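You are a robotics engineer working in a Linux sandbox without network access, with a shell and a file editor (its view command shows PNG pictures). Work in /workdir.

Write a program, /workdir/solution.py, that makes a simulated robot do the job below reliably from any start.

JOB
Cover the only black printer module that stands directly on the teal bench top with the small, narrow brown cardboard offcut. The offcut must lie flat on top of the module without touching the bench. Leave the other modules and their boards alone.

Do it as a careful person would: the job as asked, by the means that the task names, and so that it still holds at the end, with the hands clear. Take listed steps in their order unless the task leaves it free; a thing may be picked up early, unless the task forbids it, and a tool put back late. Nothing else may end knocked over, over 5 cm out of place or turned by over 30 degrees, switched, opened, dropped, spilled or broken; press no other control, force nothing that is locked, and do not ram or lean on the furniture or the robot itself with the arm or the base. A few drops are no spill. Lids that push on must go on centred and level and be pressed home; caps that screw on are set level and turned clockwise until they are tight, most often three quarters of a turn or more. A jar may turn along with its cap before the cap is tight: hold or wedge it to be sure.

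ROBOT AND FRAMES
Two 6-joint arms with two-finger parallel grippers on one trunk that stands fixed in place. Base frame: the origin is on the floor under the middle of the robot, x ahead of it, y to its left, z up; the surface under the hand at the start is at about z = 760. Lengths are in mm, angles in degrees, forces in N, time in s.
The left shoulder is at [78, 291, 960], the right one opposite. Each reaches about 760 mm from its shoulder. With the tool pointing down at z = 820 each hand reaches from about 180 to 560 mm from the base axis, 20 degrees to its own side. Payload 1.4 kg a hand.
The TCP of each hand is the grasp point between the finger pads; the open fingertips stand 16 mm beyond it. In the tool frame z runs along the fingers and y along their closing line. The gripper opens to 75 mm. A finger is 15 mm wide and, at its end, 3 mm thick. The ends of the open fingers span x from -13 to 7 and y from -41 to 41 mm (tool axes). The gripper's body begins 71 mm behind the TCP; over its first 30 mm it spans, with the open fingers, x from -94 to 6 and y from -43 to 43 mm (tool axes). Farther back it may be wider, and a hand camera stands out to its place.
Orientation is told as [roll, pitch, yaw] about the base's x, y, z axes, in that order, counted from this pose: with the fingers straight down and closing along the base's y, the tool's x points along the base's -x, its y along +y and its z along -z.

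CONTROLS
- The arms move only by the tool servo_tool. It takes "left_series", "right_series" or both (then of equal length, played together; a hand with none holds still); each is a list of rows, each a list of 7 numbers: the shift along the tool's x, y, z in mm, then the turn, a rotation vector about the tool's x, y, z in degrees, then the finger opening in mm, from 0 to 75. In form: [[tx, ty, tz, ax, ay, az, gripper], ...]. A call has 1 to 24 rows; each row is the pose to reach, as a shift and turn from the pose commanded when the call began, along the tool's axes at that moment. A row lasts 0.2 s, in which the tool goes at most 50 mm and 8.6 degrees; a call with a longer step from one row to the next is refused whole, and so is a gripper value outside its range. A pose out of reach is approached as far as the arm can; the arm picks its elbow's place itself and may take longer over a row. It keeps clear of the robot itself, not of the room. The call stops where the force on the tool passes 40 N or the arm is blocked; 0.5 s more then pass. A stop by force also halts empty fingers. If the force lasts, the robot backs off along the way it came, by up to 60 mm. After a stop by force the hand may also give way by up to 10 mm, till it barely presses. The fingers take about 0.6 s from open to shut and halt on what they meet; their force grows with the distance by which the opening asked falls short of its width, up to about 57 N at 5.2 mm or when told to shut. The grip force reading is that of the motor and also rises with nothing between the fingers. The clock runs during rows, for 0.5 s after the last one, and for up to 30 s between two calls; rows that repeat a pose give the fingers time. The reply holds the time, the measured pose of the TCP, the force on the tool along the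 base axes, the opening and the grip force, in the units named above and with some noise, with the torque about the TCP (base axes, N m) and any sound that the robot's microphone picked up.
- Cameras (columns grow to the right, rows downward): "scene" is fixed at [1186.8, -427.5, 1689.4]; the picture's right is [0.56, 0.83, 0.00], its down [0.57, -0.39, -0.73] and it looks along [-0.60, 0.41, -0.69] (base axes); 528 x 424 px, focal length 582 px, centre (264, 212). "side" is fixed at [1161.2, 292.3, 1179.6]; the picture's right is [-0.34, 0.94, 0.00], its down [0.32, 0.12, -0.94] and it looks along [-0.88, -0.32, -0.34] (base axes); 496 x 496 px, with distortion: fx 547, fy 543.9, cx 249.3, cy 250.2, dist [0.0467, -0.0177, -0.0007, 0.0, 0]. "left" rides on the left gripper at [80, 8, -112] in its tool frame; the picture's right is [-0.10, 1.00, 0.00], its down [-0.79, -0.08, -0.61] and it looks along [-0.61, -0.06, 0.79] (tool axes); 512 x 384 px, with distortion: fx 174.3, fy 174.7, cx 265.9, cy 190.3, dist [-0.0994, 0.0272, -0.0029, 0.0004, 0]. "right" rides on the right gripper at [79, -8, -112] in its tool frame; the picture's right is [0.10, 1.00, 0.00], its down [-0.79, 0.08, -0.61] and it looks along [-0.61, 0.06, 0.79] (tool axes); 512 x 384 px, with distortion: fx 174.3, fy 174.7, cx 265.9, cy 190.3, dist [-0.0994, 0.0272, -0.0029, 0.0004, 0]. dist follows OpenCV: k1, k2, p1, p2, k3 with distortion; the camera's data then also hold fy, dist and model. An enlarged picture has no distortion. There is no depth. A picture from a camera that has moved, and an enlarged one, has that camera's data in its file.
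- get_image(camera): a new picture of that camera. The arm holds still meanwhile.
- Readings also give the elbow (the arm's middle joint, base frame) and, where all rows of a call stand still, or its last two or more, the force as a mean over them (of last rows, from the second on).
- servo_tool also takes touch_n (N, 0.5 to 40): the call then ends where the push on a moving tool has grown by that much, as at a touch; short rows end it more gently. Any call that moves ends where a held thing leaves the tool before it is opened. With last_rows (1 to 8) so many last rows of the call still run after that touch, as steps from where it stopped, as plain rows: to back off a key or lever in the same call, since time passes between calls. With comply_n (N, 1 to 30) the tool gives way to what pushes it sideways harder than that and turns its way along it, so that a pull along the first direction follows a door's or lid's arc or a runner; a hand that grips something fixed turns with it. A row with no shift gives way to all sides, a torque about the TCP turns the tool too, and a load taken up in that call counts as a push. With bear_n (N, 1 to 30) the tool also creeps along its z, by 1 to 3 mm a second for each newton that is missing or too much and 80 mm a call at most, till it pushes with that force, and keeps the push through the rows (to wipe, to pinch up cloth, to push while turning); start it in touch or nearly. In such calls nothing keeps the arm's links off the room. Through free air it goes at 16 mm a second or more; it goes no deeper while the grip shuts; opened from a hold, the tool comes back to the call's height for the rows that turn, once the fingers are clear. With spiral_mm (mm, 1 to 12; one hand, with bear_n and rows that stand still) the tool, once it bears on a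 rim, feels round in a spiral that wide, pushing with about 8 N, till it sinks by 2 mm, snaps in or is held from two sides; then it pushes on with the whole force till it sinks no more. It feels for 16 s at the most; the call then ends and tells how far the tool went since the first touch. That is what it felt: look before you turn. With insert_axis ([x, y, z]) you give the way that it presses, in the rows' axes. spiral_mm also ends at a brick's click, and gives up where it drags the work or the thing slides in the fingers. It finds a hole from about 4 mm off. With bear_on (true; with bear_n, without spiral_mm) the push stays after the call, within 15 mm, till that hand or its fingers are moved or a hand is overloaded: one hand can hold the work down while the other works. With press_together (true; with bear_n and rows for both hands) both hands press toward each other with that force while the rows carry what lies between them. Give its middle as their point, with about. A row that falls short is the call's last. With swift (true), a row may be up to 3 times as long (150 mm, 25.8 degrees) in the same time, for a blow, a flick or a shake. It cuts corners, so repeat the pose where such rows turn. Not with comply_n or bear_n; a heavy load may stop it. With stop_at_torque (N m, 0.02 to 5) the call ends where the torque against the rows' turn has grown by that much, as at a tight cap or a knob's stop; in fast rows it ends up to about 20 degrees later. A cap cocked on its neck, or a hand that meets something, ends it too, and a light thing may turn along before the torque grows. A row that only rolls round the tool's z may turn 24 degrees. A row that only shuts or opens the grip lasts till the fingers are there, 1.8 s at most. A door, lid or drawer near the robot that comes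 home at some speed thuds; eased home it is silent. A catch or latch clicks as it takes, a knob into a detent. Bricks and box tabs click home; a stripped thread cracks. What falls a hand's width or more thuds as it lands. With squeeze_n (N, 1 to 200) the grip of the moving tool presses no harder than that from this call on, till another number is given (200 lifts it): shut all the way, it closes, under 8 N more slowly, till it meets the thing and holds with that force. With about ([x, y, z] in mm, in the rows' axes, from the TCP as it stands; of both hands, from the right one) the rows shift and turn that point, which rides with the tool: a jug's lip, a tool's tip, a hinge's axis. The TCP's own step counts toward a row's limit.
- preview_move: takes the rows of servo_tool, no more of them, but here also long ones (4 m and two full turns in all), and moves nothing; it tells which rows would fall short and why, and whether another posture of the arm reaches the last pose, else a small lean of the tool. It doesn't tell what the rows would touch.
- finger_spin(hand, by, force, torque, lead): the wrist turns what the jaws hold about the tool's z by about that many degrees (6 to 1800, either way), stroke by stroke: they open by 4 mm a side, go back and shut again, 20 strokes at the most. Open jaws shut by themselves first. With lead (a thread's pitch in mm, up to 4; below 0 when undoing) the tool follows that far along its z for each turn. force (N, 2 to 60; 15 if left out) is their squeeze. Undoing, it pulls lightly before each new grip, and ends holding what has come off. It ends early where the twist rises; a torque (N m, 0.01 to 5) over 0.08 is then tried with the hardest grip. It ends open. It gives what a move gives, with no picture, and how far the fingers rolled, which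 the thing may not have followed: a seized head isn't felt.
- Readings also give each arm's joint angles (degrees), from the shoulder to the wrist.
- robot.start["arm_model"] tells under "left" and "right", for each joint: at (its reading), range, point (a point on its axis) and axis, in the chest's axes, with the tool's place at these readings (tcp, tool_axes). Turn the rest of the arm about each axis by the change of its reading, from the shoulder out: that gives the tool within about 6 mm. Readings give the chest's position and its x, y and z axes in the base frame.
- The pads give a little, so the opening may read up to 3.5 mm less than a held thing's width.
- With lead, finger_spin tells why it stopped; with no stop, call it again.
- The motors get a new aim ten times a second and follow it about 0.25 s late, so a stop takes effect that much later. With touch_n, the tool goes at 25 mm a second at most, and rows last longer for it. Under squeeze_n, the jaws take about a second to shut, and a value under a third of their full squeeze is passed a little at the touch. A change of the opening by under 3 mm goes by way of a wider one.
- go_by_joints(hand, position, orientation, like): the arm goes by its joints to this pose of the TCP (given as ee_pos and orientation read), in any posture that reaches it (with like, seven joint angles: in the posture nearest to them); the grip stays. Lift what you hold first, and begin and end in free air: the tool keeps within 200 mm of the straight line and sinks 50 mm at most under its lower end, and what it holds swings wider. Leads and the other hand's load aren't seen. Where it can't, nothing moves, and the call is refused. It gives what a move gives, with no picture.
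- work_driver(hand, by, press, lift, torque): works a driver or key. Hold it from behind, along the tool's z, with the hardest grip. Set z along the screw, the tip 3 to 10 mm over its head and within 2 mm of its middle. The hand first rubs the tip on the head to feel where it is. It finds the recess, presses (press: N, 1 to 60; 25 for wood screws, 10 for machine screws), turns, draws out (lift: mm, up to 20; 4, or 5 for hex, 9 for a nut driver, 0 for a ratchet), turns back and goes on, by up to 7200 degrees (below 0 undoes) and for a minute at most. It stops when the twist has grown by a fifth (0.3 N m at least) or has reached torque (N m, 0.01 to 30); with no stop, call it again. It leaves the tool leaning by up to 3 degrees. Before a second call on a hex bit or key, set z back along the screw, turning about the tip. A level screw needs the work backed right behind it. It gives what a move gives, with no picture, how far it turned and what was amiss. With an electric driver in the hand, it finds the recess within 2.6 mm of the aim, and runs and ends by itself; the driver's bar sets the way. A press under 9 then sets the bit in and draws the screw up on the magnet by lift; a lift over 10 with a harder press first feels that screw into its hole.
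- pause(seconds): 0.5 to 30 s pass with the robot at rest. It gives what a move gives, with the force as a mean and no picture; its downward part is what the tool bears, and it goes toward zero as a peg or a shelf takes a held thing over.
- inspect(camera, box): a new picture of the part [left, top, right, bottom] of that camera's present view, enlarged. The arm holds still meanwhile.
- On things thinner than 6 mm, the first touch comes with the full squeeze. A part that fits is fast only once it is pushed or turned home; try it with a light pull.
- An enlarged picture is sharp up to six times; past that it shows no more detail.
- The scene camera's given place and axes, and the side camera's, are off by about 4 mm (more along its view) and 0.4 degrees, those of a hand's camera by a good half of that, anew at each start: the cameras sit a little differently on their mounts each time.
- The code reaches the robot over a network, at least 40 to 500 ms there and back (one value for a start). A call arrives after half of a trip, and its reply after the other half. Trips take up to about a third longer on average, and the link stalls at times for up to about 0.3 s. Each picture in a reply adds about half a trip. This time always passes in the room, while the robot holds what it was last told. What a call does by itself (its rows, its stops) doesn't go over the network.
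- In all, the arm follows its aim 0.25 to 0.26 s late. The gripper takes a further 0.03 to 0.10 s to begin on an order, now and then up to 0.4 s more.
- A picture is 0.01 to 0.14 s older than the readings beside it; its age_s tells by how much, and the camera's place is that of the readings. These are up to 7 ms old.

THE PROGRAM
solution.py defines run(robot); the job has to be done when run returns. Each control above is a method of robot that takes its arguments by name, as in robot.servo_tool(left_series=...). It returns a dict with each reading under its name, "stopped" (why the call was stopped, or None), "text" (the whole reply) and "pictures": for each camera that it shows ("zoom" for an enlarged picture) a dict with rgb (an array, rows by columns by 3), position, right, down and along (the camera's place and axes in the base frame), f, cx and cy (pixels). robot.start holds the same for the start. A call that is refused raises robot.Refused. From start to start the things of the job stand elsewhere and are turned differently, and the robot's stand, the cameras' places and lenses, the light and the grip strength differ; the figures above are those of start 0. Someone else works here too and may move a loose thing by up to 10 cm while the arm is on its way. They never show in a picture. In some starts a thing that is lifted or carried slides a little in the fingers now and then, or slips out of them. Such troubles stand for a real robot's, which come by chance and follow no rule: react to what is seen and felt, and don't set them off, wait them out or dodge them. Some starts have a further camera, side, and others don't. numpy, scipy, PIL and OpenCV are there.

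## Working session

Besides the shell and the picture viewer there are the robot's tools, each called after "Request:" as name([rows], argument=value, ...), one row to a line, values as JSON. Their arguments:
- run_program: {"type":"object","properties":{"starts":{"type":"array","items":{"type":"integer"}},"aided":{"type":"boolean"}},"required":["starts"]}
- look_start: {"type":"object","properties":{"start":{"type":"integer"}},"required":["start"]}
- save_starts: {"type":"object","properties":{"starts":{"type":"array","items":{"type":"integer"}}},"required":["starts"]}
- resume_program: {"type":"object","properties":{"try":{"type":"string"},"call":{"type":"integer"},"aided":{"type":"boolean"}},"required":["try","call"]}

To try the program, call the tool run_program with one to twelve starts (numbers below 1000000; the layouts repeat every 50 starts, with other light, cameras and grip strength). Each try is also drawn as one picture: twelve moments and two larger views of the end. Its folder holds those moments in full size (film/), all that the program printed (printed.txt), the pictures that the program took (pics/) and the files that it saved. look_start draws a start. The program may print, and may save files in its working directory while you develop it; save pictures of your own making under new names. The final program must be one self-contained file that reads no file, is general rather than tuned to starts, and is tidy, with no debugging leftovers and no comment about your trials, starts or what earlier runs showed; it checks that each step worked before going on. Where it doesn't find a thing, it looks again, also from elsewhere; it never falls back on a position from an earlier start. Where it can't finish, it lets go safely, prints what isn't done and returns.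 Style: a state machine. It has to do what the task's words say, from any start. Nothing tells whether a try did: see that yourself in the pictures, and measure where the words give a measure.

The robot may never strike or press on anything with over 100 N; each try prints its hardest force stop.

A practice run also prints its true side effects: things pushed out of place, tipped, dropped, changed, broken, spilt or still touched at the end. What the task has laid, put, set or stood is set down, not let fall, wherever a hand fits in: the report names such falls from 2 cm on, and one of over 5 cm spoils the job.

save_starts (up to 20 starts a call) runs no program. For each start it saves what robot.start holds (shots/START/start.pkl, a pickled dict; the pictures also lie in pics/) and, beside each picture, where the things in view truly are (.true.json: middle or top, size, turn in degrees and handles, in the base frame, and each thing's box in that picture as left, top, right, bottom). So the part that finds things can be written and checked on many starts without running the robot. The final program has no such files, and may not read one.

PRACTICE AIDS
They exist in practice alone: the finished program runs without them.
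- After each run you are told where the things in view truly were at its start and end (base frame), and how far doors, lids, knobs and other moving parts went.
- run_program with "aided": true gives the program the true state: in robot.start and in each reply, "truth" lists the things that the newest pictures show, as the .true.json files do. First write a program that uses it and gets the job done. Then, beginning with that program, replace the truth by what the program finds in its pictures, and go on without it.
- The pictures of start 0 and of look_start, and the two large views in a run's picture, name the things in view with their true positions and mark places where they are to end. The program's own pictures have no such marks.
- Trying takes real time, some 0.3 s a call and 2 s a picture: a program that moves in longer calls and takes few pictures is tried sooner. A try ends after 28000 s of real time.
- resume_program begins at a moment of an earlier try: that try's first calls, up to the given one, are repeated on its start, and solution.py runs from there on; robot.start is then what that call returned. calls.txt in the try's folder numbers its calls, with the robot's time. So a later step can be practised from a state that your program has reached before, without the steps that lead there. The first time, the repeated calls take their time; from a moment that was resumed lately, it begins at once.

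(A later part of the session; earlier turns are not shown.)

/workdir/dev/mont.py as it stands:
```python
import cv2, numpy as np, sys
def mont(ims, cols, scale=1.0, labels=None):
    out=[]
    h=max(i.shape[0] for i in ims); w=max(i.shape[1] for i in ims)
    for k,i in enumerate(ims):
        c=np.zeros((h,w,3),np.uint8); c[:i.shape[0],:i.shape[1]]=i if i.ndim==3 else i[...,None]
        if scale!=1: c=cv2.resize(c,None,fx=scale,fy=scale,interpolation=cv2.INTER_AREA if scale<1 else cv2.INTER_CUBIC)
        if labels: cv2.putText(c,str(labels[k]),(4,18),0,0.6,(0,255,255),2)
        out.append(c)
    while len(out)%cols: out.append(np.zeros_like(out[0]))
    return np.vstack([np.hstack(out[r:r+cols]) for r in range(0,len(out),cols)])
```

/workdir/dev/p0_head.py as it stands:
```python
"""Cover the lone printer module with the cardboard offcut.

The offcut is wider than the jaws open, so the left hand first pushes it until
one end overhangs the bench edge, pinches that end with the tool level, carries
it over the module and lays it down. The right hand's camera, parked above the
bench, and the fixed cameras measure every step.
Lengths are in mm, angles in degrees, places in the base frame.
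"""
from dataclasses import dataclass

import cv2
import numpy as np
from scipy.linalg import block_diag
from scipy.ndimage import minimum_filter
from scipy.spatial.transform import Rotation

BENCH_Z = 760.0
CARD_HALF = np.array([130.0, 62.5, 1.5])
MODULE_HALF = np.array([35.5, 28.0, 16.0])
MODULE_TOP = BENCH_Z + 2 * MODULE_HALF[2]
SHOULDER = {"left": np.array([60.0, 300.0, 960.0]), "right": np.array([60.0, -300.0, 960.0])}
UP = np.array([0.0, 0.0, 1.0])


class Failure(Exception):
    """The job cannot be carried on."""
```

```bash
cd /workdir/dev; cat p3_plan.py p3b_push.py p4_arm.py
```

```text
# ------------------------------------------------------------------- reach

LEVEL_TOOL = np.array([[0.0, 0.0, 1.0], [0.0, 1.0, 0.0], [-1.0, 0.0, 0.0]])
WRIST = np.array([-44.0, 0.0, -166.3])
TIP = np.array([-3.0, 0.0, 16.0])
JOINT_LOW = np.array([-140.0, -80.0, 30.0, -86.0, 18.0, -114.0])
JOINT_HIGH = np.array([165.0, 110.0, 168.0, 86.0, 162.0, 114.0])
TRUNK_FRONT = 200.0


def tool_axes(heading, pitch, roll):
    """Fingers toward a heading, pitched down from level, rolled about themselves."""
    return turn("z", heading) @ turn("y", pitch) @ turn("x", roll) @ LEVEL_TOOL


def posture_of(hand, tool):
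    """The wrist's swing, radius and height about the shoulder; the hand's pitch, yaw and roll."""
    wrist = tool.to_base(WRIST) - SHOULDER[hand]
    swing = heading_of(wrist)
    axes = turn("z", -swing) @ tool.axes @ LEVEL_TOOL.T
    angles = np.degrees([np.arctan2(-axes[..., 2, 0], axes[..., 0, 0]), np.arcsin(np.clip(axes[..., 1, 0], -1, 1)),
                         np.arctan2(-axes[..., 1, 2], axes[..., 1, 1])])
    return np.stack([swing, flat_length(wrist), wrist[..., 2], *angles], -1)


def tool_in(hand, posture):
    swing, radius, height, pitch, yaw, roll = np.moveaxis(posture, -1, 0)
    axes = turn("z", swing) @ turn("y", pitch) @ turn("z", yaw) @ turn("x", roll) @ LEVEL_TOOL
    wrist = SHOULDER[hand] + radius[..., None] * direction(swing) + height[..., None] * UP
    return Pose(wrist - rotate(axes, WRIST), axes)


def joints_of(hand, tool):
    """The six joint angles; beyond the arm's length the elbow's angle runs out of its range."""
    upper, fore, bend = 264.0, np.hypot(245, 60), np.degrees(np.arctan2(60, 245))
    side = np.sign(SHOULDER[hand][1])
    swing, radius, height, pitch, yaw, roll = np.moveaxis(posture_of(hand, tool), -1, 0)
    out, rise = radius - 20 - 74 * np.cos(np.radians(pitch)), height + 74 * np.sin(np.radians(pitch))
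    cosine = (out ** 2 + rise ** 2 - upper ** 2 - fore ** 2) / (2 * upper * fore)
    fold = np.arccos(np.clip(cosine, -1, 1))
    shoulder = np.degrees(np.arctan2(out, rise) - np.arctan2(fore * np.sin(fold), upper + fore * np.cos(fold)))
    elbow = np.degrees(fold) + bend - 100 * np.maximum(cosine - 1, 0)
    return np.stack([-side * swing, shoulder, elbow, pitch - shoulder - elbow + 90, 90 + side * yaw, -side * roll], -1)


def ease(hand, tool):
    """How freely the arm takes a pose: under 0 it cannot, from 1 on it has room to spare."""
    joints = joints_of(hand, tool)
    slack = np.minimum(joints - JOINT_LOW, JOINT_HIGH - joints) / [8, 8, 20, 8, 8, 8]
    return np.minimum(slack.min(axis=-1), (tool.to_base(WRIST)[..., 0] - TRUNK_FRONT) / 25)


def finger_points(opening):
    return np.array([[x, side * (opening / 2 + y), z] for side in (-1, 1)
                     for x, y, z in ((-13, 3, 16), (7, 3, 16), (-53, 13, -28), (7, 13, -28))])


def body_points(opening):
    half = max(43.0, opening / 2 + 23)
    return np.array([[x, side * y, z] for side in (-1, 1)
                     for x, y, z in ((-94, half, -71), (-44, half, -71), (6, half, -71), (-94, 43, -101),
                                     (70, 30, -92), (100, 30, -112), (-84, 40, -190), (-4, 40, -190))])


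def placed(tool, points):
    """Points of the hand in the base frame, along the last axis but one."""
    return tool.point[..., None, :] + points @ np.swapaxes(tool.axes, -1, -2)


@dataclass
class Site:
    """The bench's edge, the things on it and the module's middle."""
    edge: Edge
    clutter: Clutter
    module: np.ndarray

    def gap(self, points):
        return np.minimum(self.clutter.gap(points), flat_length(points - self.module) - 46)

    def off_bench(self, points):
        return np.maximum(-self.edge.inside(points), points[..., 2] - BENCH_Z).min(axis=-1)

    def off_things(self, points):
        return np.maximum(self.gap(points), points[..., 2] - MODULE_TOP).min(axis=-1)


# ---------------------------------------------------------------- planning

SAFE_INSIDE = 50.0
PINCH_OPENING, STAND_OFF, HOVER = 64.0, 55.0, 85.0
LAY_TILT, LAY_OPENING, LAY_HOVER, RETREAT = 6.0, 44.0, 35.0, 60.0


def end_grips():
    """The tool's poses, in the offcut's frame, for holding its +x end."""
    across, skew, roll = combinations([-42, -21, 0, 21, 42], np.arange(-60, 61, 15), [-90, 90])
    grips = Pose(np.column_stack([110 + 0 * across, across, 0 * across]), tool_axes(180 + skew, 0, roll))
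    clear = placed(grips.inverse(), box_corners(CARD_HALF))[..., 2].min(axis=-1) > -50
    return grips[clear]


def backed(tool, distance):
    """A tool pose drawn back level, against the way its fingers point."""
    return tool.shifted(-distance * direction(heading_of(tool.axes[..., 2])))


def lay_options(hand, grips, site):
    """For each grip, the best tilted pose of the offcut on the module, and how good it is."""
    headings = heading_of(site.module - SHOULDER[hand]) + np.arange(-100, 101, 5)
    grip = grips[:, None]
    axes = turn("z", headings) @ turn("y", LAY_TILT) @ turn("z", -heading_of(grip.axes[..., 2]))
    rest = MODULE_TOP + CARD_HALF[2] + MODULE_HALF[0] * np.tan(np.radians(LAY_TILT))
    cards = Pose(np.broadcast_to(at_height(site.module, rest), axes.shape[:-1]), axes)
    tools = cards @ grip
    away = backed(tools, RETREAT)
    merit = np.min([ease(hand, tools), ease(hand, tools.shifted(LAY_HOVER * UP)), ease(hand, away)]
                   + [(site.off_things(placed(tool, body_points(LAY_OPENING))) - 3) / 15 for tool in (tools, away)], 0)
    merit = np.minimum(merit, 1) - 0.002 * np.abs(posture_of(hand, tools)[..., 4])
    best = np.arange(len(merit)), merit.argmax(axis=1)
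    return cards[best], merit[best]


def outward(card, edge):
    """The same offcut with its +x end toward the bench's edge."""
    return Pose(card.point, card.axes @ turn("z", 180 * (card.axes[..., 0] @ direction(edge.heading) > 0)))


def pinch_options(hand, cards, site):
    """For each pose of the offcut, the best tool pose for pinching it, and how good it is."""
    grips = end_grips()
    index, pitch = combinations(np.arange(len(grips.point)), [0, 4, 8, 12])
    level = outward(cards, site.edge)[:, None] @ grips[index]
    heading = heading_of(level.axes[..., 2])
    tools = Pose(level.point + 3 * UP, turn("z", heading) @ turn("y", pitch) @ turn("z", -heading) @ level.axes)
    ready = backed(tools, STAND_OFF)
    room = site.off_bench(placed(tools, np.vstack([finger_points(PINCH_OPENING), body_points(PINCH_OPENING)])))
    merit = np.min([ease(hand, tools), ease(hand, ready), ease(hand, ready.shifted(HOVER * UP)), (room - 10) / 16,
                    np.broadcast_to(lay_options(hand, grips, site)[1][index] + 0.15, room.shape)], 0)
    lever = np.abs(grips.point[index, 1] + 110 * np.tan(np.radians(heading_of(grips.axes[index, :, 2]))) * -1)
    merit = np.minimum(merit, 1) - 0.02 * pitch - 0.001 * lever
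    best = np.arange(len(merit)), merit.argmax(axis=1)
    return tools[best], merit[best]


STRIDE, STRIDES, START_GAP = 10.0, 30, 26.0
GYRATION, FRICTION_CONE = 120.0, 36.0
NEW_CONTACT_COST = 40.0
FINGER_STYLES = np.column_stack(combinations([0, 15, 30, 42], [0, 10, 20, 30], [-40, 0, 40]))


def pushing_tools(hand, tips, ways, styles):
    """Tool poses with the shut fingertips at these places, and what each costs.

    A style is the hand's lean toward the shoulder, its lean along the push, and how far
    the fingers' straight side is turned from facing the offcut. The cost is endless where
    the arm cannot reach, or where the tip would dig in or ride up on the offcut.
    """
    radial = heading_of(tips - SHOULDER[hand])
    lean = styles[..., 1:2] * ways - styles[..., 0:1] * direction(radial)
    roll = np.clip(wrap(heading_of(ways) + 180 - radial) + styles[..., 2], -95, 95)
    toward = heading_of(lean)
    axes = turn("z", toward) @ turn("y", flat_length(lean)) @ turn("z", -toward) @ tool_axes(radial + roll, 90, 0)
    tools = Pose(tips - axes @ TIP, axes)
    flanks = placed(tools, finger_points(0)[[2, 3, 6, 7]]) - tips[..., None, :]
    overhang = (np.sum(flanks * ways[..., None, :], -1) / flanks[..., 2]).max(axis=-1)
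    trail = -np.sum(axes[..., 2] * ways, -1)
    askew = np.abs(wrap(heading_of(ways) + 180 - radial - roll))
    room = np.minimum(ease(hand, tools), ease(hand, tools.shifted(HOVER * UP)))
    height = placed(tools, body_points(0))[..., 2].min(axis=-1) - BENCH_Z
    works = (room > 0.3) & (trail > 0.03) & (overhang < 1.5) & (askew < 75) & (height > 22)
    cost = (20 * np.maximum(1 - room, 0) + 80 * np.maximum(0.25 - trail, 0) + 20 * np.maximum(overhang - 0.7, 0)
            + 0.1 * styles[..., 0] + 0.1 * askew)
    return tools, np.where(works, cost, np.inf)


class Pushes:
    """Straight pushes on the offcut's rim, in its own frame, and how it follows them."""

    def __init__(self, contacts, normals, skews):
        index, skew = combinations(np.arange(len(contacts)), skews)
        self.normals = np.asarray(normals)[index]
        self.ways = direction(self.normals + skew)
        self.tips = np.asarray(contacts)[index, None] + STRIDE * np.arange(STRIDES + 1)[:, None] * self.ways[:, None]
        points, yaws, grips = [np.zeros((len(index), 3))], [np.zeros(len(index))], []
        for tip in np.swapaxes(self.tips, 0, 1):
            lever = tip - points[-1]
            rate = np.cross(lever, self.ways)[:, 2] / (GYRATION ** 2 + flat_length(lever) ** 2)
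            drift = self.ways - rate[:, None] * np.cross(UP, lever)
            grips.append((np.abs(wrap(heading_of(drift) - self.normals - yaws[-1])) < FRICTION_CONE)
                         & (np.abs(skew - yaws[-1]) < 50))
            points.append(points[-1] + STRIDE * drift)
            yaws.append(yaws[-1] + STRIDE * np.degrees(rate))
        self.cards = Pose(np.stack(points[:-1], 1), turn("z", np.stack(yaws[:-1], 1)))
        self.sticks = np.stack(grips, 1)

    @classmethod
    def all_round(cls):
        rim = [([x, side * CARD_HALF[1], 0], -90 * side) for side in (-1, 1) for x in np.linspace(-100, 100, 9)]
        rim += [([side * CARD_HALF[0], y, 0], 90 + 90 * side) for side in (-1, 1) for y in (-36, -18, 0, 18, 36)]
        return cls(*zip(*rim), [-30, -15, 0, 15, 30])


@dataclass
class Push:
    """A chosen push; `normal` is the pushed side's inward heading in the offcut's frame."""
    hand: str
    style: np.ndarray
    normal: float
    contact: np.ndarray
    way: np.ndarray
    length: float
    cost: float
    fresh: bool


class PushPlanner:
    """Looks two pushes ahead for a way to a place where the left hand can pinch the offcut."""
    ALONG_STEP, YAW_STEP, RADIUS_STEP = 25, 10, 20

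    def __init__(self, site):
        self.site, self.pushes = site, Pushes.all_round()
        self.alongs = site.edge.along(SHOULDER["left"]) + np.arange(-200, 651, self.ALONG_STEP)
        along, yaw = combinations(self.alongs, np.arange(0, 180, self.YAW_STEP))
        cards = lying(site.edge.place(along, SAFE_INSIDE + 4), yaw)
        merit = pinch_options("left", cards, site)[1] - (self.card_room(cards) < 20)
        merit = minimum_filter(merit.reshape(len(self.alongs), -1), 3, mode=("nearest", "wrap")).ravel()
        self.feasible = merit.max() > 0
        goal = np.where(merit > min(0.3, merit.max() / 2), 80 * (1 - np.minimum(merit, 0.7)), np.inf)
        goal += 0.1 * np.maximum(flat_length(cards.point - SHOULDER["left"]) - 580, 0)
        travel = 0.6 * np.abs(along[:, None] - along) + 3.0 * np.abs(wrap(yaw[:, None] - yaw, 180))
        self.remaining = (goal + travel + NEW_CONTACT_COST * (travel > 0)).min(axis=1).reshape(len(self.alongs), -1)
        radius, bearing = combinations(np.arange(0, 1000, self.RADIUS_STEP), np.arange(0, 360, self.YAW_STEP))
        self.effort = {}
        for hand, shoulder in SHOULDER.items():
            tips = at_height(shoulder + radius[:, None] * direction(0), BENCH_Z)
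            cost = pushing_tools(hand, tips[:, None], direction(bearing)[:, None], FINGER_STYLES)[1]
            self.effort[hand] = cost.min(axis=1).reshape(-1, 360 // self.YAW_STEP)

    def card_room(self, cards):
        """The least gap between the offcut's rim and other things."""
        rim = np.array([[x, y, 0] for x in (-1, -0.5, 0, 0.5, 1) for y in (-1, 1)] + [[-1, 0, 0], [1, 0, 0]])
        return self.site.gap(placed(cards, rim * CARD_HALF)).min(axis=-1)

    def cost_left(self, cards):
        """A guess at what it still takes to bring the offcut from there to a pinch."""
        edge = self.site.edge
        row = np.round((edge.along(cards.point) - self.alongs[0]) / self.ALONG_STEP).astype(int)
        column = np.round(cards.yaw / self.YAW_STEP).astype(int) % self.remaining.shape[1]
        short = np.maximum(edge.inside(cards.point) - SAFE_INSIDE - 8, 0)
        return self.remaining[np.clip(row, 0, len(self.alongs) - 1), column] + np.minimum(4 * short, 40 + 0.8 * short)

    def play(self, card, pushes):
        """The offcut's and the tip's places along each push, and what going so far costs."""
        edge = self.site.edge
        cards, tips = card @ pushes.cards, at_height(card.to_base(pushes.tips), BENCH_Z)
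        ways = rotate(card.axes, pushes.ways[:, None])
        inside, room = edge.inside(cards.point), self.card_room(cards)
        allowed = (pushes.sticks & (inside >= np.minimum(SAFE_INSIDE, inside[..., :1]) - 1)
                   & (room >= np.minimum(15, room[..., :1])) & (edge.inside(tips) > 20) & (self.site.gap(tips) > 15))
        cost = np.where(np.logical_and.accumulate(allowed, -1), 0.2 * STRIDE * np.arange(STRIDES + 1), np.inf)
        cost[..., 0] = np.inf
        return cards, tips, ways, cost

    def room_to_start(self, tips, ways):
        start = tips[..., :1, :] - START_GAP * ways
        return np.where((self.site.edge.inside(start) > 20) & (self.site.gap(start) > 15), NEW_CONTACT_COST, np.inf)

    def rough_effort(self, tips, ways):
        """The cost of the easier hand's best style, up to each stride."""
        efforts = []
        for hand, table in self.effort.items():
            offset = tips - SHOULDER[hand]
            row = np.minimum(np.ceil((flat_length(offset) + 10) / self.RADIUS_STEP).astype(int), len(table) - 1)
            column = np.round((heading_of(ways) - heading_of(offset)) / self.YAW_STEP).astype(int) % table.shape[1]
            efforts.append(np.maximum.accumulate(table[row, column], -1) + self.hand_cost(hand))
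        return np.min(efforts, axis=0)

    @staticmethod
    def hand_cost(hand):
        return 0.0 if hand == "left" else 100.0

    def best_of(self, card, pushes, hand, styles, fresh):
        cards, tips, ways, cost = self.play(card, pushes)
        places = tips.copy()
        if fresh:
            cost = cost + self.room_to_start(tips, ways)
            places[:, 0] -= START_GAP * ways[:, 0]
        effort = np.full(cost.shape + (len(styles),), np.inf)
        for index in np.nonzero(np.isfinite(cost[:, 1]))[0]:
            count = 1 + np.isfinite(cost[index]).sum()
            tools, price = pushing_tools(hand, places[index, :count, None], ways[index], styles)
            clear = self.site.off_things(placed(tools, np.vstack([finger_points(0), body_points(0)]))) > 10
            effort[index, :count] = np.where(clear, price, np.inf)
        effort = np.maximum.accumulate(effort, 1)
        cost = cost + effort.min(axis=-1) + self.hand_cost(hand)
        total = cost + self.cost_left(cards)
        for midway in zip(*np.nonzero(np.isfinite(cost) & (np.arange(STRIDES + 1) % 4 == 0))):
            if cost[midway] + NEW_CONTACT_COST < total.min():
                later, later_tips, later_ways, more = self.play(cards[midway], self.pushes)
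                more += (self.room_to_start(later_tips, later_ways) + self.rough_effort(later_tips, later_ways)
                         + self.cost_left(later))
                total[midway] = min(total[midway], cost[midway] + more.min())
        index, strides = np.unravel_index(total.argmin(), total.shape)
        return Push(hand, styles[effort[index, strides].argmin()], pushes.normals[index], tips[index, 0],
                    ways[index, 0], STRIDE * strides, total[index, strides], fresh)

    def start(self, card):
        """The best push from a new contact, or None."""
        best = self.best_of(card, self.pushes, "left", FINGER_STYLES, True)
        if best.cost > 300:
            best = min(best, self.best_of(card, self.pushes, "right", FINGER_STYLES, True), key=lambda push: push.cost)
        return best if np.isfinite(best.cost) else None

    def go_on(self, card, tip, push):
        """The best way to carry on from where the fingertip is, or None if it has lost the rim."""
        inward = direction(push.normal)
        local = at_height(card.to_local(tip), 0)
        gap = -local @ inward - np.abs(inward) @ CARD_HALF
        contact = local + gap * inward
        side = np.cross(UP, inward)
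        if not -18 < gap < 45 or abs(contact @ side) > np.abs(side) @ CARD_HALF - 12:
            return None
        last = wrap(heading_of(push.way) - card.yaw - push.normal)
        pushes = Pushes([contact], [push.normal], last + np.arange(-24, 25, 6))
        best = self.best_of(card, pushes, push.hand, push.style[None], False)
        return best if np.isfinite(best.cost) else None


# -------------------------------------------------------------------- arms

class Arm:
    """One arm: its commanded pose, its read pose, and the error its camera found in that."""
    DOWN = np.diag([-1.0, 1.0, -1.0])

    def __init__(self, robot, hand):
        self.robot, self.hand = robot, hand
        self.read(robot.start)
        self.command = self.reading
        self.opening = 75.0
        self.error = Pose(np.zeros(3), np.eye(3))

    def read(self, reply):
        turned = Rotation.from_euler("xyz", reply[self.hand + "_orientation"], degrees=True)
        self.reading = Pose(np.array(reply[self.hand + "_ee_pos"], float), turned.as_matrix() @ self.DOWN)

    @property
    def tool(self):
        return self.reading @ self.error

    def travel(self, target):
        """Go to a pose through free air, well above the bench."""
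        angles = Rotation.from_matrix(target.axes @ self.DOWN).as_euler("xyz", degrees=True)
        self.error = Pose(np.zeros(3), np.eye(3))
        try:
            self.read(self.robot.go_by_joints(hand=self.hand, position=target.point.tolist(), orientation=angles.tolist(),
                                              like=np.insert(joints_of(self.hand, target), 2, 0).tolist()))
            self.command = target
        except self.robot.Refused:
            self.move(target)
        return np.linalg.norm(self.reading.point - target.point) < 40

    def move(self, target, opening=None, step=20.0, rest=0):
        """Servo to a pose along an even change of posture; False if the arm was stopped."""
        first, last = posture_of(self.hand, self.command), posture_of(self.hand, target)
        path = tool_in(self.hand, np.linspace(first, last, 21))
        way = np.linalg.norm(np.diff(path.point, axis=0), axis=1).max() / step
        swing = np.linalg.norm(to_vector(np.swapaxes(path.axes[:-1], 1, 2) @ path.axes[1:]), axis=1).max() / (step / 5)
        opening = self.opening if opening is None else opening
        count = max(1, int(np.ceil(20 * max(way, swing))), int(abs(opening - self.opening) / step))
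        shares = np.minimum(np.arange(1, count + rest + 1) / count, 1)
        openings = self.opening + shares * (opening - self.opening)
        for part in np.array_split(np.arange(len(shares)), -(-len(shares) // 24)):
            path = tool_in(self.hand, first + shares[part, None] * (last - first))
            steps = self.command.inverse() @ path
            rows = np.column_stack([steps.point, to_vector(steps.axes), np.clip(openings[part], 0, 75)])
            reply = self.robot.servo_tool(**{self.hand + "_series": rows.tolist()})
            self.read(reply)
            self.opening = openings[part[-1]]
            self.command = self.reading if reply["stopped"] else path[-1]
            log("   move", self.hand, reply["clock"], self.reading.point, "lag", difference(self.reading, self.command), "F", reply[self.hand + "_ft_force"], "j", joints_of(self.hand, self.reading), reply["stopped"] or "", extra(reply))  # DEV
            if reply["stopped"]:
                return False
        return True

    def steer(self, target, tolerance=3.0, step=12.0):
        """Bring the tool itself, which trails its command, to a pose; False if it won't get there."""
        for _ in range(6):
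            change = difference(target, self.tool)
            if np.linalg.norm(change[:3]) < tolerance and np.linalg.norm(change[3:]) < tolerance / 2:
                break
            if not self.move(self.command.nudged(change), step=step):
                return False
        return np.linalg.norm(target.point - self.tool.point) < 3 * tolerance

    def rise(self, height):
        return self.move(Pose(at_height(self.command.point, max(height, self.command.point[2])), self.command.axes))
```

```bash
cd /workdir/dev; cat p5_job.py p9_dev.py; cat mk.sh lg.sh; sh lg.sh 016_start14
```

```text
# --------------------------------------------------------------------- job

def lookout(place, heading, pitch):
    """The tool pose that puts a hand's camera at a place."""
    axes = tool_axes(heading, pitch, 0)
    return Pose(np.array(place, float) - axes @ [80, 0, -112], axes)


LOOKOUTS = [{"left": lookout([230, 330, 1170], -35, 52), "right": lookout([205, -325, 1170], 38, 58)},
            {"left": lookout([240, 260, 1190], -15, 50), "right": lookout([200, -390, 1160], 15, 54)},
            {"left": lookout([260, 420, 1120], -20, 50), "right": lookout([260, -230, 1160], 50, 52)}]
BENCH_MIDDLE = np.array([560.0, 0.0, BENCH_Z + CARD_HALF[2]])
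PRESS_LAG = 14.0
TRAVEL_Z = BENCH_Z + 150
ON_BENCH = np.array([15, 15, 0.1, 0.02, 0.02, 8])
IN_AIR = np.array([15, 15, 12, 5, 5, 6])


class Job:
    """The state machine: each state is a method that returns the next state's name."""
    VISITS = {"survey": 8, "plan": 90, "touch_down": 16, "push": 70, "pinch": 7, "carry": 7, "lay": 7, "verify": 7}

    def __init__(self, robot):
        self.eyes = Eyes(robot)
        self.arms = {hand: Arm(robot, hand) for hand in SHOULDER}
        self.posts = dict.fromkeys(SHOULDER)
        self.card = self.site = self.planner = self.stroke = self.pinch_pose = self.hold = None
        self.touching = False

    def run(self):
        state, visits = "survey", dict.fromkeys(self.VISITS, 0)
        while state != "done":
            visits[state] += 1
            if visits[state] > self.VISITS[state]:
                raise Failure(f"the step '{state}' keeps going wrong")
            log("STATE", state)  # DEV
            state = getattr(self, state)()

    # Looking

    @property
    def watchers(self):
        return self.eyes.fixed + [hand for hand, post in self.posts.items() if post is not None]

    def station(self, hand, post):
        """Park a hand, open, where its camera overlooks the bench."""
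        if self.posts[hand] is not post:
            arm = self.take(hand)
            arm.rise(TRAVEL_Z)
            arm.travel(post)
            arm.move(arm.command, opening=75)
            self.eyes.hand_moved(hand)
            self.posts[hand] = post

    def take(self, hand):
        """Put a hand to work: its camera no longer watches."""
        self.posts[hand] = None
        return self.arms[hand]

    def find_card(self, guess, spread, half=160):
        """The offcut near a guess, failing that anywhere round it, or None."""
        card = self.eyes.card(self.watchers, guess, spread)
        card = card or self.search(guess.point, half, spread)
        report_card(self, card)  # DEV
        return card

    def search(self, centre, half, spread):
        for name in sorted(self.watchers, key=["scene", "right", "side", "left"].index):
            guess = search_card([self.eyes.glance(name)], centre, half, centre[2] + CARD_HALF[2])
            card = guess and self.eyes.card(self.watchers, guess, spread)
            if card:
                return card
        return None

    def find_module(self):
        views = [self.eyes.glance(name) for name in self.watchers if name != "side" and self.eyes.cameras[name].aligned]
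        for guess in module_candidates(views, BENCH_MIDDLE, 450)[:6]:
            module = self.eyes.module(self.watchers, guess)
            if module is not None:
                return module
        return None

    def find_edge(self):
        for name in ("right", "scene", "side"):
            if name in self.watchers and self.eyes.cameras[name].aligned:
                view = self.eyes.zoom(name, self.card.point, 280)
                edge = view and fit_edge(view, self.card.point)
                if edge:
                    return edge
        return None

    def card_stayed(self):
        """Look at the offcut on the bench again; False if it is no longer where it was."""
        before, self.card = self.card, self.find_card(self.card, ON_BENCH)
        return (self.card is not None and flat_length(self.card.point - before.point) < 10
                and abs(wrap(self.card.yaw - before.yaw, 180)) < 5)

    def register(self, arm):
        """Find where the tool truly is from its camera's view of the offcut."""
        self.eyes.hand_moved(arm.hand)
        view = self.eyes.glance(arm.hand)
        if self.eyes.card([arm.hand], self.card, np.array([1, 1, 0.1, 0.02, 0.02, 0.3])):
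            arm.error = arm.reading.inverse() @ view.pose @ view.told.inverse() @ arm.reading
        log("   register", view.camera.aligned, difference(arm.tool, arm.reading))  # DEV

    # Moving

    def lift_finger(self):
        """Ease the fingertip back from the offcut, then raise it."""
        if self.touching:
            arm = self.arms[self.stroke.hand]
            arm.move(arm.command.shifted(arm.reading.to_base(TIP) - arm.command.to_base(TIP)), step=10)
            arm.move(arm.command.shifted(45 * UP - 20 * self.stroke.way), step=10)
            arm.rise(TRAVEL_Z)
            self.touching = False

    def let_go(self):
        """Open the left hand and draw it level off the offcut's end, then up."""
        arm = self.arms["left"]
        arm.move(arm.command, opening=max(arm.opening, LAY_OPENING), step=4, rest=3)
        self.hold = None
        arm.move(backed(arm.command, RETREAT), step=8)
        arm.rise(TRAVEL_Z)

    def approach(self, hand, tool, opening):
        """Bring a hand to a pose above its work, the other hand watching."""
        for other in SHOULDER:
            if other != hand and self.posts[other] is None:
                self.station(other, LOOKOUTS[0][other])
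        arm = self.take(hand)
        arm.rise(TRAVEL_Z)
        arrived = arm.travel(Pose(at_height(tool.point, max(tool.point[2], TRAVEL_Z)), tool.axes))
        return arrived and arm.move(tool, opening=opening)

    # States

    def survey(self):
        """Find the offcut, the module and the bench's edge, from other lookouts if need be."""
        self.lift_finger()
        for posts in LOOKOUTS:
            for hand, post in posts.items():
                self.station(hand, post)
            self.card = self.search(BENCH_MIDDLE, 450, ON_BENCH)
            report_card(self, self.card)  # DEV
            module = self.find_module() if self.card else None
            edge = self.find_edge() if module is not None else None
            report_site(self, module, edge)  # DEV
            if edge:
                views = [self.eyes.wide[name] for name in self.watchers if self.eyes.cameras[name].aligned and name in self.eyes.wide]
                self.site = Site(edge, Clutter(views, self.card, edge), module)
                dev_clutter(self)  # DEV
                self.planner = PushPlanner(self.site)
                return "plan"
        raise Failure("the offcut, the module or the bench's edge was not found")

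    def plan(self):
        """Choose between pinching the offcut where it lies and pushing it on."""
        if self.card is None:
            return "survey"
        tools, merits = pinch_options("left", self.card[None], self.site)
        self.pinch_pose, stroke = tools[0], None
        if merits[0] < (0.5 if self.touching else 0.35):
            if self.touching:
                stroke = self.planner.go_on(self.card, self.arms[self.stroke.hand].tool.to_base(TIP), self.stroke)
            if stroke is None or stroke.cost > self.stroke.cost + 5:
                options = [option for option in (stroke, merits[0] < 0.35 and self.planner.start(self.card)) if option]
                stroke = min(options, key=lambda option: option.cost + 10 * option.fresh, default=None)
        log("   plan merit %.2f" % merits[0], stroke and (stroke.hand, stroke.style, stroke.normal, self.card.to_local(stroke.contact)[:2].round(), round(float(heading_of(stroke.way))), stroke.length, round(stroke.cost), stroke.fresh))  # DEV
        if stroke is None or stroke.fresh:
            self.lift_finger()
        if stroke is None:
            return "pinch" if merits[0] > 0 else "survey"
        self.stroke = stroke
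        return "touch_down" if stroke.fresh else "push"

    def touch_down(self):
        """Set the shut fingertips on the bench beside the offcut."""
        stroke, arm = self.stroke, self.arms[self.stroke.hand]
        tip = stroke.contact - START_GAP * stroke.way
        tool = pushing_tools(stroke.hand, tip, stroke.way, stroke.style)[0]
        if not self.approach(stroke.hand, tool.shifted(55 * UP), 0):
            return "survey"
        if not self.card_stayed():
            return "plan"
        self.register(arm)
        arm.move(arm.command.shifted(tip + 25 * UP - arm.tool.to_base(TIP)), step=12)
        arm.move(arm.command.shifted(at_height(tip - arm.tool.to_base(TIP), 0)), step=12)
        self.touching = True
        free_lag = arm.reading.to_base(TIP)[2] - arm.command.to_base(TIP)[2]
        depth = arm.tool.to_base(TIP)[2] - BENCH_Z + 10
        for _ in range(5):
            if not arm.move(arm.command.shifted(-depth * UP), step=6):
                break
            depth = 10 - (arm.reading.to_base(TIP)[2] - arm.command.to_base(TIP)[2] - free_lag)
            if depth < 3:
                log("   down", arm.tool.to_base(TIP) - tip)  # DEV
                if self.card_stayed():
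                    return "push"
                break
        self.lift_finger()
        return "plan"

    def push(self):
        """Slide the fingertip a short way and see where the offcut went."""
        stroke, arm = self.stroke, self.arms[self.stroke.hand]
        length = min(stroke.length, 45)
        gap = max(card_gap(self.card, arm.tool.to_base(TIP)) - 6, 0) + 10 * stroke.fresh
        tip = at_height(arm.command.to_base(TIP) + (length + gap) * stroke.way, arm.reading.to_base(TIP)[2] - PRESS_LAG)
        moved = arm.move(pushing_tools(stroke.hand, tip, stroke.way, stroke.style)[0], step=8)
        self.card = self.find_card(self.card.shifted(0.6 * length * stroke.way), ON_BENCH)
        log("   tip", self.card and self.card.to_local(arm.tool.to_base(TIP)))  # DEV
        if not moved:
            self.lift_finger()
        return "plan"

    def pinch(self):
        """Slide the open fingers over the overhanging end, shut them and lift."""
        arm, tool = self.arms["left"], self.pinch_pose
        ready = backed(tool, STAND_OFF)
        if not self.approach("left", ready.shifted(HOVER * UP), PINCH_OPENING):
            return "survey"
        if not self.card_stayed():
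            return "plan"
        self.register(arm)
        if not (arm.steer(ready, 4) and self.card_stayed() and arm.steer(tool)):
            self.let_go()
            return "survey"
        arm.move(arm.command, opening=0, step=6)
        arm.move(arm.command, opening=0, rest=3)
        heading = heading_of(tool.axes[:, 2])
        level = Pose(at_height(tool.point, self.card.point[2]), turn("z", heading) @ turn("y", np.degrees(np.arcsin(tool.axes[2, 2]))) @ turn("z", -heading) @ tool.axes)
        self.hold = level.inverse() @ self.card
        arm.move(arm.command.shifted((75 - 240 * tool.axes[2, 2]) * UP), step=10)
        return "carry" if self.card_held() else "survey"

    def card_held(self):
        """Look at the offcut in the hand; where it is not there, free the hand."""
        arm = self.arms["left"]
        self.card = self.find_card(arm.tool @ self.hold, IN_AIR, 90)
        if self.card is not None:
            grip = self.card.to_local(arm.tool.point)
            log("   grip", grip, "tilt %.1f" % self.card.tilt, difference(self.card, arm.tool @ self.hold))  # DEV
            if abs(grip[2]) < 25 and card_gap(self.card, arm.tool.point) < 25:
                self.hold = arm.tool.inverse() @ self.card
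                return True
        self.let_go()
        return False

    def laid_pose(self):
        """The tilted pose in which the offcut, as it is held, is to meet the module."""
        grip = self.hold.inverse()
        roll = 90 * np.sign(grip.axes[2, 1])
        grip = Pose(at_height(grip.point, 0), tool_axes(heading_of(grip.axes[:, 2]), 0, roll))
        cards, merits = lay_options("left", grip[None], self.site)
        log("   lay merit", merits)  # DEV
        return cards[0]

    def carry(self):
        """Take the offcut to a hover over the module."""
        arm = self.arms["left"]
        module = self.eyes.module(self.watchers, self.site.module)
        module = self.find_module() if module is None else module
        report_site(self, module, None)  # DEV
        if module is not None:
            self.site.module = module
        self.goal = self.laid_pose()
        arm.move(self.goal.shifted(65 * UP) @ self.hold.inverse(), step=14)
        return "lay" if self.card_held() else "survey"

    def lay(self):
        """Lower the offcut onto the module under the cameras' eyes and let it go."""
        arm = self.arms["left"]
        for height, tolerance in ((LAY_HOVER, 8), (12, 4), (0, 4)):
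            goal = self.goal.shifted(height * UP)
            for _ in range(5):
                change = difference(goal, self.card)
                log("   lay", height, change)  # DEV
                if np.linalg.norm(change[:3]) < tolerance and np.linalg.norm(change[3:5]) < 2:
                    break
                change[5] = 0
                arm.move(self.card.nudged(change) @ self.card.inverse() @ arm.command, step=6)
                if not self.card_held():
                    return "survey"
        self.let_go()
        return "verify"

    def verify(self):
        """With the hand away, check that the offcut lies flat and centred on the module."""
        self.station("left", LOOKOUTS[0]["left"])
        rest = Pose(at_height(self.site.module, MODULE_TOP + CARD_HALF[2]), turn("z", self.goal.yaw))
        self.card = self.find_card(rest, IN_AIR)
        log("   verify", self.card and (self.card.point - rest.point, self.card.tilt))  # DEV
        return "done"


def run(robot):
    job = Job(robot)
    try:
        job.run()
        print("The offcut lies flat on the module.")
    except Failure as failure:
        print(f"Not done: the module is not covered, because {failure}.")


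# DEV hooks
np.set_printoptions(precision=1, suppress=True, linewidth=220)
TRUTH = {}
STATES = []
def log(*a):
    if a[0] == "STATE":
        STATES.append(a[1])
    with open("log.txt", "a") as f:
        print(*[np.round(x, 1) if isinstance(x, (float, np.floating)) else x for x in a], file=f)
def extra(reply):
    return [l for l in reply["text"].split("\n") if "short" in l or "sound" in l or "reach" in l] or ""
def true_card():
    c = TRUTH.get("cardboard offcut")
    return c and (np.array(c["centre"]), c["yaw"], c.get("tilt"))
def report_card(job, card):
    t = true_card()
    e = job.site and card and (round(float(job.site.edge.along(card.point))), round(float(job.site.edge.inside(card.point))), round(float(wrap(card.yaw - 135, 180))))
    log("   card", card and card.point, card and card.tilt, e, "err", t and card and card.point - t[0], t and card and wrap(card.yaw - t[1], 180), t and t[2], USED[0])
def report_site(job, module, edge):
    m = TRUTH.get("printer module")
    log("   module", module, "err", None if m is None or module is None else ((module - m["centre"]) @ turn("z", m["yaw"]))[:2] + [0, 10.5], "edge", edge and (round(float(edge.heading), 1), round(float(edge.offset)), round(float(edge.inside(job.card.point)))), {n: c.fix for n, c in job.eyes.cameras.items() if n in SHOULDER})
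def dev_look(job, tag):
    for n in job.eyes.fixed:
        job.eyes.zoom(n, job.arms["left"].tool.point, 200)
    job.eyes.glance("left")
    log("   look", tag, true_card())
def dev_clutter(job):
    im = np.uint8(np.clip(job.site.clutter.distance * 3, 0, 255)); C = job.site.clutter
    cv2.polylines(im, [np.int32((job.card.to_base(box_corners(CARD_HALF))[:4] - C.CENTRE + C.HALF)[:, :2] / C.STEP)], True, 128)
    cv2.polylines(im, [np.int32((job.site.edge.place(np.array([-600, 1200.]), 0) - C.CENTRE + C.HALF)[:, :2] / C.STEP)], True, 128)
    cv2.imwrite("clutter.png", im[::-1, ::-1].T)
USED = [None]
_commit = Eyes.commit
def commit(self, views, state, doubt):
    USED[0] = [v.camera.name for v in views]
    _commit(self, views, state, doubt)
Eyes.commit = commit
class Spy:
    def __init__(s, robot):
        s.robot = robot
    def __getattr__(s, name):
        f = getattr(s.robot, name)
        if name in ("start", "Refused"):
            return f
        def call(**kw):
            r = f(**kw)
            t = r.get("truth") or []
            for x in (t if isinstance(t, list) else t["things"]):
                TRUTH[x["name"]] = x
            return r
        return call
_run = run
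def run(robot):
    STATES.clear(); TRUTH.clear()
    _run(Spy(robot))
    print("".join({"survey": "S", "plan": "", "touch_down": "T", "push": ".", "pinch": "P", "carry": "C", "lay": "L", "verify": "V"}.get(x, "[" + x + "]") for x in STATES))
cd /workdir/dev; cat p0_head.py p1_geom.py p2_vision.py p3_plan.py p3b_push.py p4_arm.py p5_job.py p9_dev.py > sol.py; cp sol.py ../solution.py
# usage: lg.sh RUNDIR : compact log
grep -v "^   move\|STATE plan\|STATE push" /workdir/runs/$1/log.txt | sed "s/np.float64//g; s/np.int64//g; s/array//g; s/\['scene', 'side', 'right'\]/ok/; s/  */ /g" | awk '/^ tip/{printf " |%s", $0; next} /^ plan/{printf " |%s", $0; next} {printf "\n%s", $0}' | sed "s/ 761.5\] 0.0/]/; s/.left., //" | cut -c1-${2:-220}

STATE survey
 card [373. 108.5] None err [-3. 1.5 0.5] -0.1 0 ['scene', 'side', 'right']
 module [584.8 -37.5 776. ] err [ 3. -4.4] edge (-45.2, 128, 57) {'right': ([ 0.4, -3.4, -0.4, -2. , -1.7, 2.2]), 'left': ([-2.7, 4. , -2.8, -0.2, 3.7, -1.5])} | plan merit -3.24 (([ 0, 10, -40]), (0), ([-130., -18.]), 4
STATE touch_down
 card [373.3 108.7] (342, 58, 73) err [-2.7 1.7 0.5] -0.0 0 ok
 register True [-0.5 20. -7. 4.3 2. -1.4]
 down [ 2.9 -5.5 -0.1]
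 card [373.4 108.9] (342, 57, 73) err [-2.6 1.9 0.5] -0.0 0 ok
 card [396.7 129.] (372, 60, 74) err [-3.3 2. 0.5] 0.1 0 ['scene', 'side'] | tip [-143.8 -25.8 -3.2] | plan merit -3.02 (([ 0, 10, -40]), (0), ([-130., -26.]), 37, (160.0), 182, False)
 card [438.1 162.5] (425, 65, 76) err [-3.9 1.5 0.5] -0.6 0 ['scene', 'side'] | tip [-142.2 -18.3 -3.8] | plan merit -2.45 (([ 0, 10, -40]), (0), ([-130., -18.]), 49, (280.0), 156, False)
 card [469.4 189.7] (467, 68, 78) err [-3.6 0.7 0.5] -0.0 0 ok | tip [-142.3 -9.2 -4.4] | plan merit -1.76 (([ 0, 10, -40]), (0), ([-130., -9.]), 49, (240.0), 151, False)
 card [509.4 223.5] (519, 72, 78) err [-3.6 0.5 0.5] -0.1 0 ok | tip [-142.7 -1.2 -4.5] | plan merit -3.00 (([ 0, 10, -40]), (0), ([-130., -1.]), 49, (160.0), 144, False)
 card [546. 252.4] (565, 77, 77) err [-5. 0.4 0.5] -0.1 0 ['scene', 'side'] | tip [-141.6 9.1 -4.8] | plan merit -2.19 (([ 0, 10, -40]), (0), ([-130., 9.]), 49, (120.0), 126, False)
 card [582.4 277.4] (609, 85, 75) err [-4.6 0.4 0.5] -0.4 0 ['scene', 'side'] | tip [-142.5 16.5 -4.6] | plan merit -2.52 (([ 0, 10, -40]), (0), ([-130., 17.]), 55, (80.0), 117, False)
 card [615.7 297.] (646, 95, 71) err [-5.3 1. 0.5] 0.2 0 ['scene', 'side'] | tip [-141.2 25.7 -4.7] | plan merit -2.58 (([ 0, 10, -40]), (0), ([-130., 26.]), 55, (40.0), 107, False)
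 card [650.8 313.] (682, 108, 66) err [-6.2 1. 0.5] 0.4 0 ['scene', 'right'] | tip [-141.2 36.6 -4.4] | plan merit -2.68 (([15, 20, 0]), (90), ([-75., -62.]), 96, (110.0), 93, True)
STATE touch_down
 card [651.9 313.5] (683, 109, 66) err [-6.1 1.5 0.5] 0.3 0 ['scene']
 register True [-8. 5.3 -7. -0.2 4.1 -0.9]
 down [ 8. -1.4 3.8]
 card [652. 313.5] (684, 109, 66) err [-6. 1.5 0.5] 0.2 0 ['scene']
 card [651.3 327.5] (693, 98, 63) err [-5.7 1.5 0.5] -0.3 0 ['scene'] | tip [-60.7 -66.5 3.1] | plan merit -2.22 (([15, 20, 0]), (90), ([-61., -62.]), 114, (70.0), 62, False)
 card [643.9 369.9] (718, 63, 56) err [-6.1 0.9 0.5] -0.2 0 ['scene'] | tip [-56.4 -66.8 4.8] | plan merit 0.54 None
STATE pinch
 card [642.9 378.7] (723, 56, 54) err [-6.1 1.7 0.5] 0.5 0 ['scene']
 register True [ 5. -2.5 -12.3 -1.9 2.8 -1.1]
 card [643. 378.6] (723, 56, 53) err [-6. 1.6 0.5] 0.4 0 ['scene']
 card [554.1 427.1 825.7] 19.8 (694, -41, -32) err [-88.9 50.1 -23.3] -86.4 14 ['scene', 'side']
 grip [-43.8 43.7 35.9] tilt 19.8 [-85.5 49.1 -29. 2.8 9.4 91.6]
STATE survey
 card [612.8 379.2] (702, 34, 52) err [-3.2 -0.8 0.5] -0.3 0 ['scene', 'left']
 module [581.8 -38.9 776. ] err [ 4.5 -1.4] edge (-44.6, 130, 40) {'right': ([-2.2, -6.2, -1.2, -2. , -1.8, 2.5]), 'left': ([ 0.2, 2.4, -4.7, -0.7, 4. , -1.2])} | plan merit 0.74 None
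STATE pinch
 card [612.7 379.4] (700, 40, 52) err [-3.3 -0.6 0.5] -0.2 0 ['scene']
 register True [ 7.9 -3.7 -10. -3.3 2.2 -1.1]
 card [612.6 379.6] (700, 39, 52) err [-3.4 -0.4 0.5] -0.2 0 ['scene']
 card None None None err None None 14 ['scene']
STATE survey
 card [588.5 377.4] (682, 24, 47) err [-5.5 -0.6 0.5] 0.1 0 ['scene', 'left']
 module [581.2 -39.6 776. ] err [ 4.5 -0.5] edge (-44.6, 130, 24) {'right': ([-2.6, -6.9, -1.3, -2. , -1.8, 2.5]), 'left': ([-3.9, 3.5, -7.3, -0.7, 3.5, -1.3])} | plan merit 0.46 None
STATE pinch
 card [588.4 377.3] (682, 24, 47) err [-5.6 -0.7 0.5] 0.1 0 ['scene']
 register True [ 3.6 -1.2 -6.8 -3.7 2.4 -1.4]
 card [588.4 377.4] (682, 24, 47) err [-5.6 -0.6 0.5] 0.1 0 ['scene']
 card None None None err None None 14 ['scene']
STATE survey
 card [564.6 356.5] (650, 22, 57) err [-6.4 -0.5 0.5] -0.2 0 ['scene', 'right']
 module [581.2 -38.9 776. ] err [ 5. -1.] edge (-44.7, 132, 19) {'right': ([-2.3, -7.6, -1.3, -2. , -1.8, 2.5]), 'left': ([-2.2, 3.1, -4.1, -0.7, 4.1, -1.1])} | plan merit -0.19 None
STATE survey
 card [564.4 356.3] (650, 19, 57) err [-6.6 -0.7 0.5] -0.1 0 ['scene', 'right']
 module [581. -39. 776.] err [ 5. -0.8] edge (-44.6, 132, 20) {'right': ([-2.4, -7.9, -1.2, -2. , -1.8, 2.5]), 'left': ([-2.9, 3.6, -4.6, -0.7, 4. , -1.1])} | plan merit -0.18 None
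STATE survey
 card [564.1 356.2] (650, 20, 57) err [-6.9 -0.8 0.5] -0.0 0 ['scene', 'right']
 module [580.9 -39.1 776. ] err [ 5.1 -0.6] edge (-44.6, 132, 20) {'right': ([-2.5, -8.1, -1. , -2.1, -1.8, 2.5]), 'left': ([-3.4, 3.7, -5. , -0.8, 4. , -1.1])} | plan merit -0.18 None
STATE survey
 card [563. 356.1] (649, 19, 57) err [-8. -0.9 0.5] -0.0 0 ['scene', 'right']
 module [580.1 -40. 776. ] err [5.2 0.5] edge (-44.6, 131, 19) {'right': ([-3.1, -8.5, -0.9, -2.1, -1.8, 2.5]), 'left': ([-4.8, 3.8, -5.4, -0.8, 3.9, -1.1])} | plan merit -0.19 None
STATE survey
 card [561.9 355.9] (648, 19, 57) err [-9.1 -1.1 0.5] 0.0 0 ['scene', 'right']
 module [579.8 -40.2 776. ] err [5.2 0.9] edge (-44.6, 131, 19) {'right': ([-3.6, -8.9, -0.9, -2.1, -1.8, 2.6]), 'left': ([-6. , 3.7, -5.8, -0.9, 3.9, -1.1])} | plan merit -0.20 None
```

```bash
cd /workdir/dev; cat pv.py; cat common.py; ls ../runs/016_start14 ../runs/016_start14/pics | head -150; cat ../runs/016_start14/calls.txt | cut -c1-130 | sed -n 60,130p
```

```text
import sys
from common import *
run=sys.argv[1]; pat=sys.argv[2] if len(sys.argv)>2 else '*zoom*'; cols=int(sys.argv[3]) if len(sys.argv)>3 else 4; sc=float(sys.argv[4]) if len(sys.argv)>4 else 0.8
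d=sorted(glob.glob('/workdir/runs/*'))[-1] if run=='last' else glob.glob(f'/workdir/runs/{run}*')[0]
fs=[]
for p in pat.split(','): fs+=glob.glob(f'{d}/pics/{p}.png')
fs=sorted(set(fs))
cv2.imwrite('/workdir/dev/m.png',mont([cv2.imread(f) for f in fs],cols,sc,[os.path.basename(f)[:-4] for f in fs]))
import pickle, json, glob, numpy as np, cv2, os
from mont import mont
def load(i): return pickle.load(open(f'/workdir/shots/{i}/start.pkl','rb'))
def truth(i):
    th={}
    for f in glob.glob(f'/workdir/shots/{i}/pics/*.true.json'):
        for t in json.load(open(f))['things']: th[t['name']]=t
    return th
def project(p,P):
    d=np.asarray(P,float)-np.asarray(p['position'])
    z=d@np.asarray(p['along']); zz=np.maximum(z,1e-3)
    x=d@np.asarray(p['right'])/zz; y=d@np.asarray(p['down'])/zz
    ok=z>1
    if p.get('dist') is not None:
        k1,k2,p1,p2,k3=p['dist']; r2=x*x+y*y
        ok=ok&(r2<5)
        s=1+k1*r2+k2*r2**2+k3*r2**3
        x,y=x*s+2*p1*x*y+p2*(r2+2*x*x), y*s+p1*(r2+2*y*y)+2*p2*x*y
    u=p['cx']+p['f']*x; v=p['cy']+p.get('fy',p['f'])*y
    return np.stack([np.where(ok,u,-1e4),np.where(ok,v,-1e4)],-1)
def topview(p,z=760,res=2.0,X=(-100,1100),Y=(-700,800)):
    xs=np.arange(X[1],X[0],-res); ys=np.arange(Y[1],Y[0],-res)
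    G=np.stack(np.broadcast_arrays(xs[:,None],ys[None,:],z),-1)
    uv=project(p,G).astype(np.float32)
    return cv2.remap(p['rgb'][...,::-1].copy(),uv[...,0]-0.5,uv[...,1]-0.5,cv2.INTER_LINEAR)
def pics(run):
    d=glob.glob(f'/workdir/runs/{run}*')[0]; out={}
    for f in sorted(glob.glob(d+'/pics/*.png')):
        k=os.path.basename(f)[:-4]; j=f[:-4]+'.json'
        if not os.path.exists(j): j=d+'/pics/000_'+k.split('_')[1]+'.json'
        p=json.load(open(j)); p['rgb']=cv2.imread(f)[...,::-1].copy(); out[k]=p
    return out
../runs/016_start14:
calls.txt
clutter.png
film
film.png
log.txt
pics
printed.txt
solution.py

../runs/016_start14/pics:
000_left.json
000_left.png
000_right.json
000_right.png
000_scene.json
000_scene.png
000_side.json
000_side.png
008_scene.json
008_scene.png
009_zoom.json
009_zoom.png
010_side.json
010_side.png
011_zoom.json
011_zoom.png
012_left.json
012_left.png
013_zoom.json
013_zoom.png
014_right.json
014_right.png
015_zoom.json
015_zoom.png
016_scene.json
016_scene.png
017_left.json
017_left.png
018_right.json
018_right.png
019_zoom.json
019_zoom.png
020_zoom.json
020_zoom.png
021_zoom.json
021_zoom.png
022_zoom.json
022_zoom.png
023_zoom.json
023_zoom.png
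028_zoom.json
028_zoom.png
029_zoom.json
029_zoom.png
030_zoom.json
030_zoom.png
031_left.json
031_left.png
033_left.json
033_left.png
037_zoom.json
037_zoom.png
039_zoom.json
039_zoom.png
040_zoom.json
040_zoom.png
042_zoom.json
042_zoom.png
043_zoom.json
043_zoom.png
044_zoom.json
044_zoom.png
047_zoom.json
047_zoom.png
048_zoom.json
048_zoom.png
049_zoom.json
049_zoom.png
052_zoom.json
052_zoom.png
053_zoom.json
053_zoom.png
054_zoom.json
054_zoom.png
056_zoom.json
056_zoom.png
057_zoom.json
057_zoom.png
059_zoom.json
059_zoom.png
061_zoom.json
061_zoom.png
062_zoom.json
062_zoom.png
063_zoom.json
063_zoom.png
066_zoom.json
066_zoom.png
067_side.json
067_side.png
068_zoom.json
068_zoom.png
070_zoom.json
070_zoom.png
071_side.json
071_side.png
072_zoom.json
072_zoom.png
075_zoom.json
075_zoom.png
076_side.json
076_side.png
077_zoom.json
077_zoom.png
086_zoom.json
086_zoom.png
087_side.json
087_side.png
088_zoom.json
088_zoom.png
089_left.json
089_left.png
090_left.json
090_left.png
095_zoom.json
095_zoom.png
096_side.json
096_side.png
097_zoom.json
097_zoom.png
100_zoom.json
100_zoom.png
101_side.json
101_side.png
102_zoom.json
102_zoom.png
104_zoom.json
104_zoom.png
106_side.json
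106_side.png
107_zoom.json
107_zoom.png
115_zoom.json
115_zoom.png
116_side.json
116_side.png
117_zoom.json
117_zoom.png
119_left.json
60 61.9 s inspect
61 64.6 s servo_tool
62 65.0 s inspect
63 65.5 s get_image
64 66.0 s inspect
65 68.4 s servo_tool
66 68.8 s inspect
67 69.3 s get_image
68 69.8 s inspect
69 72.2 s servo_tool
70 74.0 s servo_tool
71 75.9 s servo_tool
72 76.9 s servo_tool
73 78.1 s go_by_joints
74 80.0 s servo_tool
75 80.3 s inspect
76 80.9 s get_image
77 81.4 s inspect
78 82.1 s get_image
79 82.6 s get_image
80 84.3 s servo_tool
81 85.3 s servo_tool
82 87.5 s servo_tool
83 87.9 s inspect
84 88.4 s get_image
85 88.9 s inspect
86 92.1 s servo_tool
87 92.5 s inspect
88 93.0 s get_image
89 93.5 s inspect
90 97.2 s servo_tool
91 97.5 s inspect
92 98.0 s get_image
93 98.6 s inspect
94 100.5 s servo_tool
95 102.4 s servo_tool
96 104.0 s servo_tool
97 105.1 s servo_tool
98 107.0 s go_by_joints
99 108.7 s servo_tool
100 109.0 s inspect
101 109.6 s get_image
102 110.1 s inspect
103 110.7 s get_image
104 111.2 s inspect
105 113.6 s servo_tool
106 114.0 s inspect
107 114.5 s get_image
108 115.0 s inspect
109 117.2 s servo_tool
110 118.2 s servo_tool
111 126.2 s servo_tool
112 127.9 s servo_tool
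113 131.3 s servo_tool
114 131.7 s inspect
115 132.2 s get_image
116 132.7 s inspect
117 133.4 s get_image
118 134.5 s inspect
119 135.1 s inspect
120 135.6 s inspect
121 139.6 s servo_tool
122 142.0 s servo_tool
123 143.1 s servo_tool
124 144.1 s servo_tool
125 146.0 s go_by_joints
126 147.2 s servo_tool
127 147.6 s get_image
128 149.2 s inspect
129 149.7 s get_image
130 150.2 s get_image
```

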